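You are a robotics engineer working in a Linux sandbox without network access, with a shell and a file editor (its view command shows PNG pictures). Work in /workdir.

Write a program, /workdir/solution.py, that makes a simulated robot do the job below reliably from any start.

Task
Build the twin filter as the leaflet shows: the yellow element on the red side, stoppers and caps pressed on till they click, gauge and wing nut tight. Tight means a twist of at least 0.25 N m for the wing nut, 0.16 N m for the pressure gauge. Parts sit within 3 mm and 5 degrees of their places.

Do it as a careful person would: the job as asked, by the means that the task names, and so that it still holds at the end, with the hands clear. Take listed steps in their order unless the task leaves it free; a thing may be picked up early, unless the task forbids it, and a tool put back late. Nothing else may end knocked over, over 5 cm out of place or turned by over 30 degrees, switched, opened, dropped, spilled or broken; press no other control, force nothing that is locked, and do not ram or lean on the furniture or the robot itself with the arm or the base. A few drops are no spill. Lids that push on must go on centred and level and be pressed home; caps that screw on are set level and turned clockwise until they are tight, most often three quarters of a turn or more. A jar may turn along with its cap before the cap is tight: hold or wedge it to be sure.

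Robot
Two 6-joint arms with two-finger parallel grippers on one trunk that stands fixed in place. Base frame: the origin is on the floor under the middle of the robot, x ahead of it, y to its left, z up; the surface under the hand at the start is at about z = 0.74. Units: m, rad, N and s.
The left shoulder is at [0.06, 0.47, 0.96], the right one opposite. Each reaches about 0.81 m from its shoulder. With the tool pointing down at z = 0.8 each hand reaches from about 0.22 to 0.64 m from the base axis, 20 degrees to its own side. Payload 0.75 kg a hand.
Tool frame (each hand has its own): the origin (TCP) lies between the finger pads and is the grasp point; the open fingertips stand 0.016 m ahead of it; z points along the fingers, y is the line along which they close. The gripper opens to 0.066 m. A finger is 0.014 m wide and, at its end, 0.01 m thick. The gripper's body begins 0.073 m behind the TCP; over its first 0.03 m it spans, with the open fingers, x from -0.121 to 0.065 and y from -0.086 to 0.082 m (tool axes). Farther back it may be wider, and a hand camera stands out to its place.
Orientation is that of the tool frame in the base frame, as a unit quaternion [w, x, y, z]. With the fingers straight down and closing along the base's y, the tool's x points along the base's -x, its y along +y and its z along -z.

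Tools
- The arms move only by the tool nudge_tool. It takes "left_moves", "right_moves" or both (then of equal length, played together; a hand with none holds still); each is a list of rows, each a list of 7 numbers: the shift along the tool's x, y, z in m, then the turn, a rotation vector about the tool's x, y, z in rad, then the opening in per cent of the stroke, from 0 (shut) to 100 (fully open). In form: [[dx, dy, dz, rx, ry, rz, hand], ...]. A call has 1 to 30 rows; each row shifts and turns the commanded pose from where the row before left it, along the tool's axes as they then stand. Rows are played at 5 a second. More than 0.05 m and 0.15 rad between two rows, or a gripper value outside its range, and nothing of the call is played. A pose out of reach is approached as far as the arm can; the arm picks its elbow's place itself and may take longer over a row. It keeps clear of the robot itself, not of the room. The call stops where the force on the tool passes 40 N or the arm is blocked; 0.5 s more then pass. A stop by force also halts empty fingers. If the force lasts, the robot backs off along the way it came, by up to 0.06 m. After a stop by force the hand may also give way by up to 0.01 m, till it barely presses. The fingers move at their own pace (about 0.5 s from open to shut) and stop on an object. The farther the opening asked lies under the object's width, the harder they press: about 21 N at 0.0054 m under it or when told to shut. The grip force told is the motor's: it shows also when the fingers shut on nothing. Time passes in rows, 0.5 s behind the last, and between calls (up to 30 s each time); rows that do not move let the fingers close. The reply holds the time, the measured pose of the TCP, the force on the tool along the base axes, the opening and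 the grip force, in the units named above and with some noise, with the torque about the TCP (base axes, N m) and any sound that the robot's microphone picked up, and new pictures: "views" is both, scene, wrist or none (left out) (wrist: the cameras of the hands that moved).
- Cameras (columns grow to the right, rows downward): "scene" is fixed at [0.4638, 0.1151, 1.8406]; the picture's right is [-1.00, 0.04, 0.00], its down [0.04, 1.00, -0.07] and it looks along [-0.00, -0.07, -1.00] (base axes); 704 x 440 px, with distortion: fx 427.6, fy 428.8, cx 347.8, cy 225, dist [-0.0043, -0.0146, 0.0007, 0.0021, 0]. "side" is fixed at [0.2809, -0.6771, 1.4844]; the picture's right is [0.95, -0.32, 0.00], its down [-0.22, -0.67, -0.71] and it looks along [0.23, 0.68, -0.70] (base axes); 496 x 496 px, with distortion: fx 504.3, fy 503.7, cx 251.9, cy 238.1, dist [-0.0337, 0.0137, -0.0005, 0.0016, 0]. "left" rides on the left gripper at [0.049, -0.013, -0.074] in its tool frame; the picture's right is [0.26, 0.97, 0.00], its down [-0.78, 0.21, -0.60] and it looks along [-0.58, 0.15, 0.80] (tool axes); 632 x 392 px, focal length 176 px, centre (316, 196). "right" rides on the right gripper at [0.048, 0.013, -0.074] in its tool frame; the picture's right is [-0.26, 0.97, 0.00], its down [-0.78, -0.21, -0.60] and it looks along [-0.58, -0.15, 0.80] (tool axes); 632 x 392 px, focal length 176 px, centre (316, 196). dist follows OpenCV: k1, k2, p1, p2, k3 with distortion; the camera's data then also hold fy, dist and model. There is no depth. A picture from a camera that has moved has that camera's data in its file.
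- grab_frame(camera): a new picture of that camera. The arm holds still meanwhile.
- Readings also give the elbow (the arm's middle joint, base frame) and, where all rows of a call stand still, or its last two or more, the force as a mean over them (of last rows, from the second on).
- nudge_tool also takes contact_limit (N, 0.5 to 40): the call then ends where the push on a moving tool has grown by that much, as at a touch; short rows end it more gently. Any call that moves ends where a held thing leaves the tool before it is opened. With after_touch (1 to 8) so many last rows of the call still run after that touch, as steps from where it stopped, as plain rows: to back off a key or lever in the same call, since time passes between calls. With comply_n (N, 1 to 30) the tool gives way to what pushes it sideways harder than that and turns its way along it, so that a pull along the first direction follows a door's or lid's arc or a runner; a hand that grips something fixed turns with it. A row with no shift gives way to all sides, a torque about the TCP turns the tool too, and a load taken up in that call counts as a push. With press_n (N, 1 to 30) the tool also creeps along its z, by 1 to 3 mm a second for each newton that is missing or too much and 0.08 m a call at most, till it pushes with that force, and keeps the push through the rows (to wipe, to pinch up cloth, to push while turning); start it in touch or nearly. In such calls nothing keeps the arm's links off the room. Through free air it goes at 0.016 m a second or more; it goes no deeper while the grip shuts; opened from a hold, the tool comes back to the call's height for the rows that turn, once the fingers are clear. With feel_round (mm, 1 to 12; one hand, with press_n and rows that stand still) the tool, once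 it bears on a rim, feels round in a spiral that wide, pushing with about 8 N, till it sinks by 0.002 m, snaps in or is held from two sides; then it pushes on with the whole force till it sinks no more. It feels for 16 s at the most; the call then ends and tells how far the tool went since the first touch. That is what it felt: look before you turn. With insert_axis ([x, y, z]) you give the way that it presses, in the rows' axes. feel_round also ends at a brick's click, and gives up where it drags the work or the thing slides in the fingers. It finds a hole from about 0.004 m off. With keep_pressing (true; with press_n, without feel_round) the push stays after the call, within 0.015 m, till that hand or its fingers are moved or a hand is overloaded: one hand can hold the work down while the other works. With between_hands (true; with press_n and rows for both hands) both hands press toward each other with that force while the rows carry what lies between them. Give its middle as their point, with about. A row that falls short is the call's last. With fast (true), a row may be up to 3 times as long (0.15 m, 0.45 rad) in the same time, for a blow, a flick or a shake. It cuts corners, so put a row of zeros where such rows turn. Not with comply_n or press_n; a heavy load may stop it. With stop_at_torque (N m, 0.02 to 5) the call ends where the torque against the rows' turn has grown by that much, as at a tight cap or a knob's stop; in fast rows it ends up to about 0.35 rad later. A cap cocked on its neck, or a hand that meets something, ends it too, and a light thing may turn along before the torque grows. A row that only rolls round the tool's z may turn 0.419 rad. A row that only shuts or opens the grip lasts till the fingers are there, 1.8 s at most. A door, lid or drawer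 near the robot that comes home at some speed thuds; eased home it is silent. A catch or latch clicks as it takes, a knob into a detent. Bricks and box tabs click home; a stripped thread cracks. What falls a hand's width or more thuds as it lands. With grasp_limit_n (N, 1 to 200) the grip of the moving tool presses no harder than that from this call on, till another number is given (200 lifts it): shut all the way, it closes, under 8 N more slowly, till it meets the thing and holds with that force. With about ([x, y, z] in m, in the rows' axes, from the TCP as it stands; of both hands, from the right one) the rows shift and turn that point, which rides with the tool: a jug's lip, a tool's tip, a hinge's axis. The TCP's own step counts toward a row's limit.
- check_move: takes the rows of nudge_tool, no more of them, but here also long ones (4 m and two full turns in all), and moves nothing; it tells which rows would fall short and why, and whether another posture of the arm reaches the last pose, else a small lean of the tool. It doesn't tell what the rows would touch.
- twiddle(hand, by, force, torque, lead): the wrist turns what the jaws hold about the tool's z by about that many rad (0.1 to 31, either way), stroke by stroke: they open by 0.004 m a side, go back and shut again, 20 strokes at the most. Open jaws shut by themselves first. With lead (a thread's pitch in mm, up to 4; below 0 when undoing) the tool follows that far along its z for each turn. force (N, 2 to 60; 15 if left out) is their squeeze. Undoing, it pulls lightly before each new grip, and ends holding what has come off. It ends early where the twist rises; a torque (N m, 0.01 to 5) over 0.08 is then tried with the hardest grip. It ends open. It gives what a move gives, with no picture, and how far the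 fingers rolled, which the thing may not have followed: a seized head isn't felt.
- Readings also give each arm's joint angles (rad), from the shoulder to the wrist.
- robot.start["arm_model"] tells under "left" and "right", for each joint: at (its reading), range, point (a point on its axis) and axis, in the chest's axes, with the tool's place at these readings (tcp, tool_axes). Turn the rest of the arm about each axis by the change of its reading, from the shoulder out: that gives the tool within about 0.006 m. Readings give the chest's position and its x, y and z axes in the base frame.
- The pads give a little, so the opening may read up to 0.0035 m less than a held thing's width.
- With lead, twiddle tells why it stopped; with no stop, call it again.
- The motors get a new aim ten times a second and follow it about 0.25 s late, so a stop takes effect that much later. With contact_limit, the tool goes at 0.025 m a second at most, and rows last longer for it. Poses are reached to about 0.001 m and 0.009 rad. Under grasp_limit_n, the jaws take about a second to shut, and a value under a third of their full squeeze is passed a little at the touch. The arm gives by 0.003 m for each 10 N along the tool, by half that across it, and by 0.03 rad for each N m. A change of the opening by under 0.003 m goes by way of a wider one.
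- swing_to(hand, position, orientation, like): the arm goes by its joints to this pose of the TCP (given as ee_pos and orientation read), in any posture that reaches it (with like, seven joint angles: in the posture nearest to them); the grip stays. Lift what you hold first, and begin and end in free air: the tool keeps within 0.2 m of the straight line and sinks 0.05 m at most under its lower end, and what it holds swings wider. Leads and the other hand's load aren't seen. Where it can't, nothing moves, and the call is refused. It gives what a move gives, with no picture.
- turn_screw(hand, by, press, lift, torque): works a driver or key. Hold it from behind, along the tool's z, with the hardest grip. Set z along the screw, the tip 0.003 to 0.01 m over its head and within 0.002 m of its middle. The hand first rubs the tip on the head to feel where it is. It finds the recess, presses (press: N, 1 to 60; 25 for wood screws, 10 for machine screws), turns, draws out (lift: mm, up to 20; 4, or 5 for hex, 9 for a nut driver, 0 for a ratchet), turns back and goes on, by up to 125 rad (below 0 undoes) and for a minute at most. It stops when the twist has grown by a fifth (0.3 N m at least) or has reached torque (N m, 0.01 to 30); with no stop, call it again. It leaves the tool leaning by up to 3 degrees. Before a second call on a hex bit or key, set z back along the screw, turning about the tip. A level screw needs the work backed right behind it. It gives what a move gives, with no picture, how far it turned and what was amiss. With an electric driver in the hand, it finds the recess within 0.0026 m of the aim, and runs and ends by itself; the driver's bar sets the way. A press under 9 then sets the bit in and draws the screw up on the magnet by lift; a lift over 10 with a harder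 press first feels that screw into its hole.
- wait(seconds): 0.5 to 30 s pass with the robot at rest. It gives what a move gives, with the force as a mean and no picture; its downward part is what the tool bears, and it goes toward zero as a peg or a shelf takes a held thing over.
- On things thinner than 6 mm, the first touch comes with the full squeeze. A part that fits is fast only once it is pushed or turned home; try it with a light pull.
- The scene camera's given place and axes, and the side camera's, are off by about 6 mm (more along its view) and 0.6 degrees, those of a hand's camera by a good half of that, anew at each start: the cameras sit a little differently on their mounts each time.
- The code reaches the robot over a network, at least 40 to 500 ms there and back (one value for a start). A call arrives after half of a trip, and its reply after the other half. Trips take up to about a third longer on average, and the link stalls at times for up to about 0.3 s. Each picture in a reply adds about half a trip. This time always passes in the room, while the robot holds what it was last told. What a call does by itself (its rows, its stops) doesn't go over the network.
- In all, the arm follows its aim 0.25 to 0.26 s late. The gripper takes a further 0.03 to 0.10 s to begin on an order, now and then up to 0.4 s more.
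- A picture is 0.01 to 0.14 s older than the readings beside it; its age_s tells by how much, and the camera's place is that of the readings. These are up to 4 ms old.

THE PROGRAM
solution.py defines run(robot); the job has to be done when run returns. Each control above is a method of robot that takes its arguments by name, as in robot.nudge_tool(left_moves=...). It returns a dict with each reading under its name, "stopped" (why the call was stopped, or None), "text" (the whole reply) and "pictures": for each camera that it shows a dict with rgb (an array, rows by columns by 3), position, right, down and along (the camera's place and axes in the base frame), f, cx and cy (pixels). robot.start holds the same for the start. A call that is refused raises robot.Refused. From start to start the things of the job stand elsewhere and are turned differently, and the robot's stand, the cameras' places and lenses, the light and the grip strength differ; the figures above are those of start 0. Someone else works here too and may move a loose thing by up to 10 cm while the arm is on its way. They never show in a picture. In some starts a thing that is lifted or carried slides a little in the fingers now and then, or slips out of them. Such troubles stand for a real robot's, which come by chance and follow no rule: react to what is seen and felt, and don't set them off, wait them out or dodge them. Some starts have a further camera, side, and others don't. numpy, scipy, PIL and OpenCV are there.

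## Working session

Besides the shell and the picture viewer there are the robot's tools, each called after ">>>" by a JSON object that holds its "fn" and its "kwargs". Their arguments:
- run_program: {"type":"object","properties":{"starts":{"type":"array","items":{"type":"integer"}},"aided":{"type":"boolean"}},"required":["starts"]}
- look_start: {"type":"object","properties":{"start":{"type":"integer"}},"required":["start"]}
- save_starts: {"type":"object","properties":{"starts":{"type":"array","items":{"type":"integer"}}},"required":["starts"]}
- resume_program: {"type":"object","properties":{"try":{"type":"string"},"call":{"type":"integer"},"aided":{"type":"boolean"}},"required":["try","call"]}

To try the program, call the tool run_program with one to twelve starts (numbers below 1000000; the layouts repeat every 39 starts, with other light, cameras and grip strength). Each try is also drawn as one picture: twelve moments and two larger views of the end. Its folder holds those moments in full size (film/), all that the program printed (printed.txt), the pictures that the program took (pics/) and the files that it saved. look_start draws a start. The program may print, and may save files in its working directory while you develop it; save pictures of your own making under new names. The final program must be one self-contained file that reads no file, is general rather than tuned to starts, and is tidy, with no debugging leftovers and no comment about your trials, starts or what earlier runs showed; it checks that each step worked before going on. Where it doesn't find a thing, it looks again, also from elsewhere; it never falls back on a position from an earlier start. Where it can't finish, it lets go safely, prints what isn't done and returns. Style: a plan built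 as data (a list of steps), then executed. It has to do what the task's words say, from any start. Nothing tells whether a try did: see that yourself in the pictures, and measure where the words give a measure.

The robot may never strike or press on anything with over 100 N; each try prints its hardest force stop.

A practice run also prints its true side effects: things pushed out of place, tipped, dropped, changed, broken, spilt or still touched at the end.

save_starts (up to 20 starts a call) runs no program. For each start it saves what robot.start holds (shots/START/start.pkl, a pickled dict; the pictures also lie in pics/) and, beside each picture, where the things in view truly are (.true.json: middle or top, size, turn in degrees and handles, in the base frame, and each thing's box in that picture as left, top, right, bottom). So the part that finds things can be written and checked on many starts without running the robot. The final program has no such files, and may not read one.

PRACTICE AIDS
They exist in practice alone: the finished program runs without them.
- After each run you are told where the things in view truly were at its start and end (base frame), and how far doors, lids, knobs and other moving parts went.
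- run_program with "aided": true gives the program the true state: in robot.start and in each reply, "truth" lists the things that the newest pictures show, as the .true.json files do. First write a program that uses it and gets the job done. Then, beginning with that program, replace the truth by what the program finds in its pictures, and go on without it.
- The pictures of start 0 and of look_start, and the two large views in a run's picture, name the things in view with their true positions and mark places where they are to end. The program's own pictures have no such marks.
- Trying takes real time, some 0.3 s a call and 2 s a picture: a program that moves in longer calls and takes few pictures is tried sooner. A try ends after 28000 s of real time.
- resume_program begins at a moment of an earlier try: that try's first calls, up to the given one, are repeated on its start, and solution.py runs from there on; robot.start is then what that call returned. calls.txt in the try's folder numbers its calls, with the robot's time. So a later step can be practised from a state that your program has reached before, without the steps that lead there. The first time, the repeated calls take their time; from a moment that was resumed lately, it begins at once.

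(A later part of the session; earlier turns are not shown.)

>>> {"fn": "run_program", "kwargs": {"starts": [26,31,65,33,25], "aided": true}}

```text
start 26: the program ran to its end; ended at 328 s after 154 calls; force stops 0; side effects: none; picture: runs/010_start26/film.png
truly, at the start (base frame, m): filter base middle [0.331, 0.036, 0.832], turned -102.0 degrees; seal ring middle [0.445, 0.35, 0.742], turned -13.0 degrees; yellow filter element middle [0.222, 0.284, 0.777], turned -171.0 degrees; polished tube middle [0.458, 0.266, 0.797], turned -115.0 degrees; tube lid middle [0.618, -0.025, 0.755], turned 102.0 degrees; seal ring middle [0.368, 0.439, 0.742], turned 176.0 degrees; white filter element middle [0.554, 0.263, 0.777], turned 120.0 degrees; polished tube middle [0.593, -0.123, 0.797], turned -140.0 degrees; tube lid middle [0.625, -0.302, 0.755], turned 93.0 degrees; blue yoke middle [0.416, -0.225, 0.753], turned 1.0 degrees; green stopper middle [0.517, 0.363, 0.753], turned -93.0 degrees; red port cap middle [0.488, 0.053, 0.749], turned -81.0 degrees; green stopper middle [0.469, 0.121, 0.753], turned -81.0 degrees; blue port cap middle [0.463, -0.109, 0.749], turned -94.0 degrees; wing nut middle [0.461, -0.334, 0.753], turned 77.0 degrees; pressure gauge middle [0.502, -0.004, 0.757], turned 111.0 degrees
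truly, at the end (base frame, m): filter base middle [0.327, 0.037, 0.832], turned -103.0 degrees; seal ring middle [0.445, 0.35, 0.742], turned -13.0 degrees; yellow filter element middle [0.222, 0.284, 0.777], turned -171.0 degrees; polished tube middle [0.458, 0.266, 0.797], turned -115.0 degrees; tube lid middle [0.618, -0.025, 0.755], turned 102.0 degrees; seal ring middle [0.368, 0.439, 0.742], turned 176.0 degrees; white filter element middle [0.554, 0.263, 0.777], turned 120.0 degrees; polished tube middle [0.593, -0.123, 0.797], turned -140.0 degrees; tube lid middle [0.625, -0.302, 0.755], turned 93.0 degrees; blue yoke middle [0.416, -0.225, 0.753], turned 1.0 degrees; green stopper middle [0.517, 0.363, 0.753], turned -93.0 degrees; red port cap middle [0.488, 0.053, 0.749], turned -81.0 degrees; green stopper middle [0.469, 0.121, 0.753], turned -81.0 degrees; blue port cap middle [0.463, -0.109, 0.749], turned -94.0 degrees; wing nut middle [0.461, -0.334, 0.753], turned 77.0 degrees; pressure gauge middle [0.292, 0.045, 0.794], turned 163.0 degrees

start 31: the program ran to its end; ended at 354 s after 167 calls; force stops 0; side effects: none; picture: runs/010_start31/film.png
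truly, at the start (base frame, m): filter base middle [0.39, -0.164, 0.832], turned 81.0 degrees; seal ring middle [0.481, 0.239, 0.742], turned -51.0 degrees; yellow filter element middle [0.433, 0.029, 0.777], turned -18.0 degrees; polished tube middle [0.563, -0.11, 0.797], turned 20.0 degrees; tube lid middle [0.532, -0.359, 0.755], turned 0.0 degrees; seal ring middle [0.248, -0.125, 0.742], turned 14.0 degrees; white filter element middle [0.264, 0.282, 0.777], turned 19.0 degrees; polished tube middle [0.556, -0.197, 0.797], turned 73.0 degrees; tube lid middle [0.521, -0.455, 0.755], turned -90.0 degrees; blue yoke middle [0.43, -0.528, 0.746], turned -93.0 degrees; green stopper middle [0.239, -0.019, 0.753], turned 163.0 degrees; red port cap middle [0.457, -0.574, 0.749], turned 92.0 degrees; green stopper middle [0.527, -0.033, 0.753], turned 121.0 degrees; blue port cap middle [0.549, -0.271, 0.749], turned 5.0 degrees; wing nut middle [0.264, -0.557, 0.753], turned 151.0 degrees; pressure gauge middle [0.228, -0.402, 0.757], turned 160.0 degrees
truly, at the end (base frame, m): filter base middle [0.386, -0.168, 0.832], turned 80.0 degrees; seal ring middle [0.481, 0.239, 0.742], turned -51.0 degrees; yellow filter element middle [0.433, 0.029, 0.777], turned -18.0 degrees; polished tube middle [0.563, -0.11, 0.797], turned 20.0 degrees; tube lid middle [0.532, -0.359, 0.755], turned 0.0 degrees; seal ring middle [0.248, -0.125, 0.742], turned 14.0 degrees; white filter element middle [0.264, 0.282, 0.777], turned 19.0 degrees; polished tube middle [0.556, -0.197, 0.797], turned 73.0 degrees; tube lid middle [0.521, -0.455, 0.755], turned -90.0 degrees; blue yoke middle [0.43, -0.528, 0.746], turned -93.0 degrees; green stopper middle [0.239, -0.019, 0.753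], turned 163.0 degrees; red port cap middle [0.457, -0.574, 0.749], turned 92.0 degrees; green stopper middle [0.527, -0.033, 0.753], turned 121.0 degrees; blue port cap middle [0.549, -0.271, 0.749], turned 5.0 degrees; wing nut middle [0.264, -0.557, 0.753], turned 151.0 degrees; pressure gauge middle [0.422, -0.175, 0.794], turned 111.0 degrees

start 65: the program ran to its end; ended at 914 s after 459 calls; force stops 0; side effects: none; picture: runs/010_start65/film.png
truly, at the start (base frame, m): filter base middle [0.331, 0.036, 0.832], turned -102.0 degrees; seal ring middle [0.445, 0.35, 0.742], turned -13.0 degrees; yellow filter element middle [0.222, 0.284, 0.777], turned -171.0 degrees; polished tube middle [0.458, 0.266, 0.797], turned -115.0 degrees; tube lid middle [0.618, -0.025, 0.755], turned 102.0 degrees; seal ring middle [0.368, 0.439, 0.742], turned 176.0 degrees; white filter element middle [0.554, 0.263, 0.777], turned 120.0 degrees; polished tube middle [0.593, -0.123, 0.797], turned -140.0 degrees; tube lid middle [0.625, -0.302, 0.755], turned 93.0 degrees; blue yoke middle [0.416, -0.225, 0.753], turned 1.0 degrees; green stopper middle [0.517, 0.363, 0.753], turned -93.0 degrees; red port cap middle [0.488, 0.053, 0.749], turned -81.0 degrees; green stopper middle [0.469, 0.121, 0.753], turned -81.0 degrees; blue port cap middle [0.463, -0.109, 0.749], turned -94.0 degrees; wing nut middle [0.461, -0.334, 0.753], turned 77.0 degrees; pressure gauge middle [0.502, -0.004, 0.757], turned 111.0 degrees
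truly, at the end (base frame, m): filter base middle [0.331, 0.036, 0.832], turned -102.0 degrees; seal ring middle [0.483, 0.438, 0.742], turned -11.0 degrees; yellow filter element middle [0.361, 0.09, 0.824], turned 138.0 degrees; polished tube middle [0.361, 0.089, 0.832], turned -163.0 degrees; tube lid middle [0.336, -0.025, 0.893], turned -147.0 degrees; seal ring middle [0.361, 0.089, 0.772], turned -161.0 degrees; white filter element middle [0.336, -0.024, 0.823], turned 77.0 degrees; polished tube middle [0.336, -0.024, 0.827], turned -117.0 degrees; tube lid middle [0.361, 0.089, 0.897], turned 138.0 degrees; blue yoke middle [0.348, 0.032, 0.907], turned 77.0 degrees; green stopper middle [0.361, 0.09, 0.865], turned -147.0 degrees; red port cap middle [0.488, 0.053, 0.749], turned -81.0 degrees; green stopper middle [0.336, -0.024, 0.865], turned -161.0 degrees; blue port cap middle [0.463, -0.109, 0.749], turned -94.0 degrees; wing nut middle [0.349, 0.032, 0.935], turned 83.0 degrees; pressure gauge middle [0.502, -0.004, 0.757], turned 111.0 degrees
lay a seal ring on the blue side part not seen
screw on the wing nut the right arm cannot reach that far

start 33: the program ran to its end; ended at 510 s after 261 calls; force stops 0; side effects: none; picture: runs/010_start33/film.png
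truly, at the start (base frame, m): filter base middle [0.359, 0.043, 0.832], turned 96.0 degrees; seal ring middle [0.479, 0.403, 0.742], turned -90.0 degrees; yellow filter element middle [0.354, 0.461, 0.777], turned -178.0 degrees; polished tube middle [0.635, 0.169, 0.797], turned -33.0 degrees; tube lid middle [0.548, -0.27, 0.755], turned -36.0 degrees; seal ring middle [0.337, 0.309, 0.756], turned -61.0 degrees; white filter element middle [0.301, 0.441, 0.777], turned -93.0 degrees; polished tube middle [0.608, 0.039, 0.797], turned -22.0 degrees; tube lid middle [0.647, -0.285, 0.755], turned 173.0 degrees; blue yoke middle [0.483, -0.195, 0.751], turned -7.0 degrees; green stopper middle [0.581, 0.284, 0.753], turned -116.0 degrees; red port cap middle [0.51, -0.025, 0.749], turned 151.0 degrees; green stopper middle [0.251, 0.343, 0.753], turned -19.0 degrees; blue port cap middle [0.503, 0.075, 0.749], turned 53.0 degrees; wing nut middle [0.504, -0.096, 0.753], turned -31.0 degrees; pressure gauge middle [0.645, -0.139, 0.757], turned -120.0 degrees
truly, at the end (base frame, m): filter base middle [0.359, 0.043, 0.832], turned 96.0 degrees; seal ring middle [0.479, 0.403, 0.742], turned -90.0 degrees; yellow filter element middle [0.347, -0.016, 0.824], turned 125.0 degrees; polished tube middle [0.348, -0.017, 0.827], turned -83.0 degrees; tube lid middle [0.413, -0.105, 0.755], turned -30.0 degrees; seal ring middle [0.329, 0.28, 0.751], turned -65.0 degrees; white filter element middle [0.335, 0.099, 0.824], turned -145.0 degrees; polished tube middle [0.335, 0.099, 0.827], turned -129.0 degrees; tube lid middle [0.647, -0.285, 0.755], turned 173.0 degrees; blue yoke middle [0.483, -0.195, 0.751], turned -7.0 degrees; green stopper middle [0.347,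 -0.016, 0.865], turned -144.0 degrees; red port cap middle [0.51, -0.025, 0.749], turned 151.0 degrees; green stopper middle [0.335, 0.099, 0.865], turned -42.0 degrees; blue port cap middle [0.503, 0.075, 0.749], turned 53.0 degrees; wing nut middle [0.504, -0.096, 0.753], turned -31.0 degrees; pressure gauge middle [0.645, -0.139, 0.757], turned -120.0 degrees
lay a seal ring on the red side part not seen
lay a seal ring on the blue side part not seen
put a lid on the red side the right arm was stopped: stopped in row 14 (right hand): the held thing left the tool; the commanded pose is now the measured one
holding

start 25: the program ran to its end; ended at 166 s after 56 calls; force stops 0; side effects: fu seal1 is still touched; picture: runs/010_start25/film.png
truly, at the start (base frame, m): filter base middle [0.37, 0.05, 0.832], turned -90.0 degrees; seal ring middle [0.527, 0.267, 0.742], turned -1.0 degrees; yellow filter element middle [0.308, 0.437, 0.777], turned 163.0 degrees; polished tube middle [0.55, -0.083, 0.797], turned -87.0 degrees; tube lid middle [0.466, -0.187, 0.755], turned -137.0 degrees; seal ring middle [0.246, 0.244, 0.748], turned -11.0 degrees; white filter element middle [0.53, 0.187, 0.777], turned -138.0 degrees; polished tube middle [0.527, 0.097, 0.797], turned 57.0 degrees; tube lid middle [0.567, -0.224, 0.755], turned 168.0 degrees; blue yoke middle [0.367, -0.316, 0.756], turned 87.0 degrees; green stopper middle [0.336, 0.342, 0.762], turned -18.0 degrees; red port cap middle [0.537, -0.29, 0.749], turned 135.0 degrees; green stopper middle [0.452, 0.276, 0.753], turned 120.0 degrees; blue port cap middle [0.509, 0.01, 0.749], turned -158.0 degrees; wing nut middle [0.251, -0.037, 0.753], turned -156.0 degrees; pressure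 gauge middle [0.304, -0.25, 0.766], turned 138.0 degrees
truly, at the end (base frame, m): filter base middle [0.37, 0.05, 0.832], turned -90.0 degrees; seal ring middle [0.527, 0.267, 0.742], turned -1.0 degrees; yellow filter element middle [0.308, 0.437, 0.777], turned 163.0 degrees; polished tube middle [0.55, -0.083, 0.797], turned -87.0 degrees; tube lid middle [0.466, -0.187, 0.755], turned -137.0 degrees; seal ring middle [0.25, 0.243, 0.779], turned -11.0 degrees; white filter element middle [0.53, 0.187, 0.777], turned -138.0 degrees; polished tube middle [0.527, 0.097, 0.797], turned 57.0 degrees; tube lid middle [0.567, -0.224, 0.755], turned 168.0 degrees; blue yoke middle [0.367, -0.316, 0.756], turned 87.0 degrees; green stopper middle [0.337, 0.342, 0.762], turned -18.0 degrees; red port cap middle [0.537, -0.29, 0.749], turned 135.0 degrees; green stopper middle [0.452, 0.276, 0.753], turned 120.0 degrees; blue port cap middle [0.509, 0.01, 0.749], turned -158.0 degrees; wing nut middle [0.251, -0.037, 0.753], turned -156.0 degrees; pressure gauge middle [0.304, -0.25, 0.766], turned 138.0 degrees
lay a seal ring on the red side no placing
holding
```

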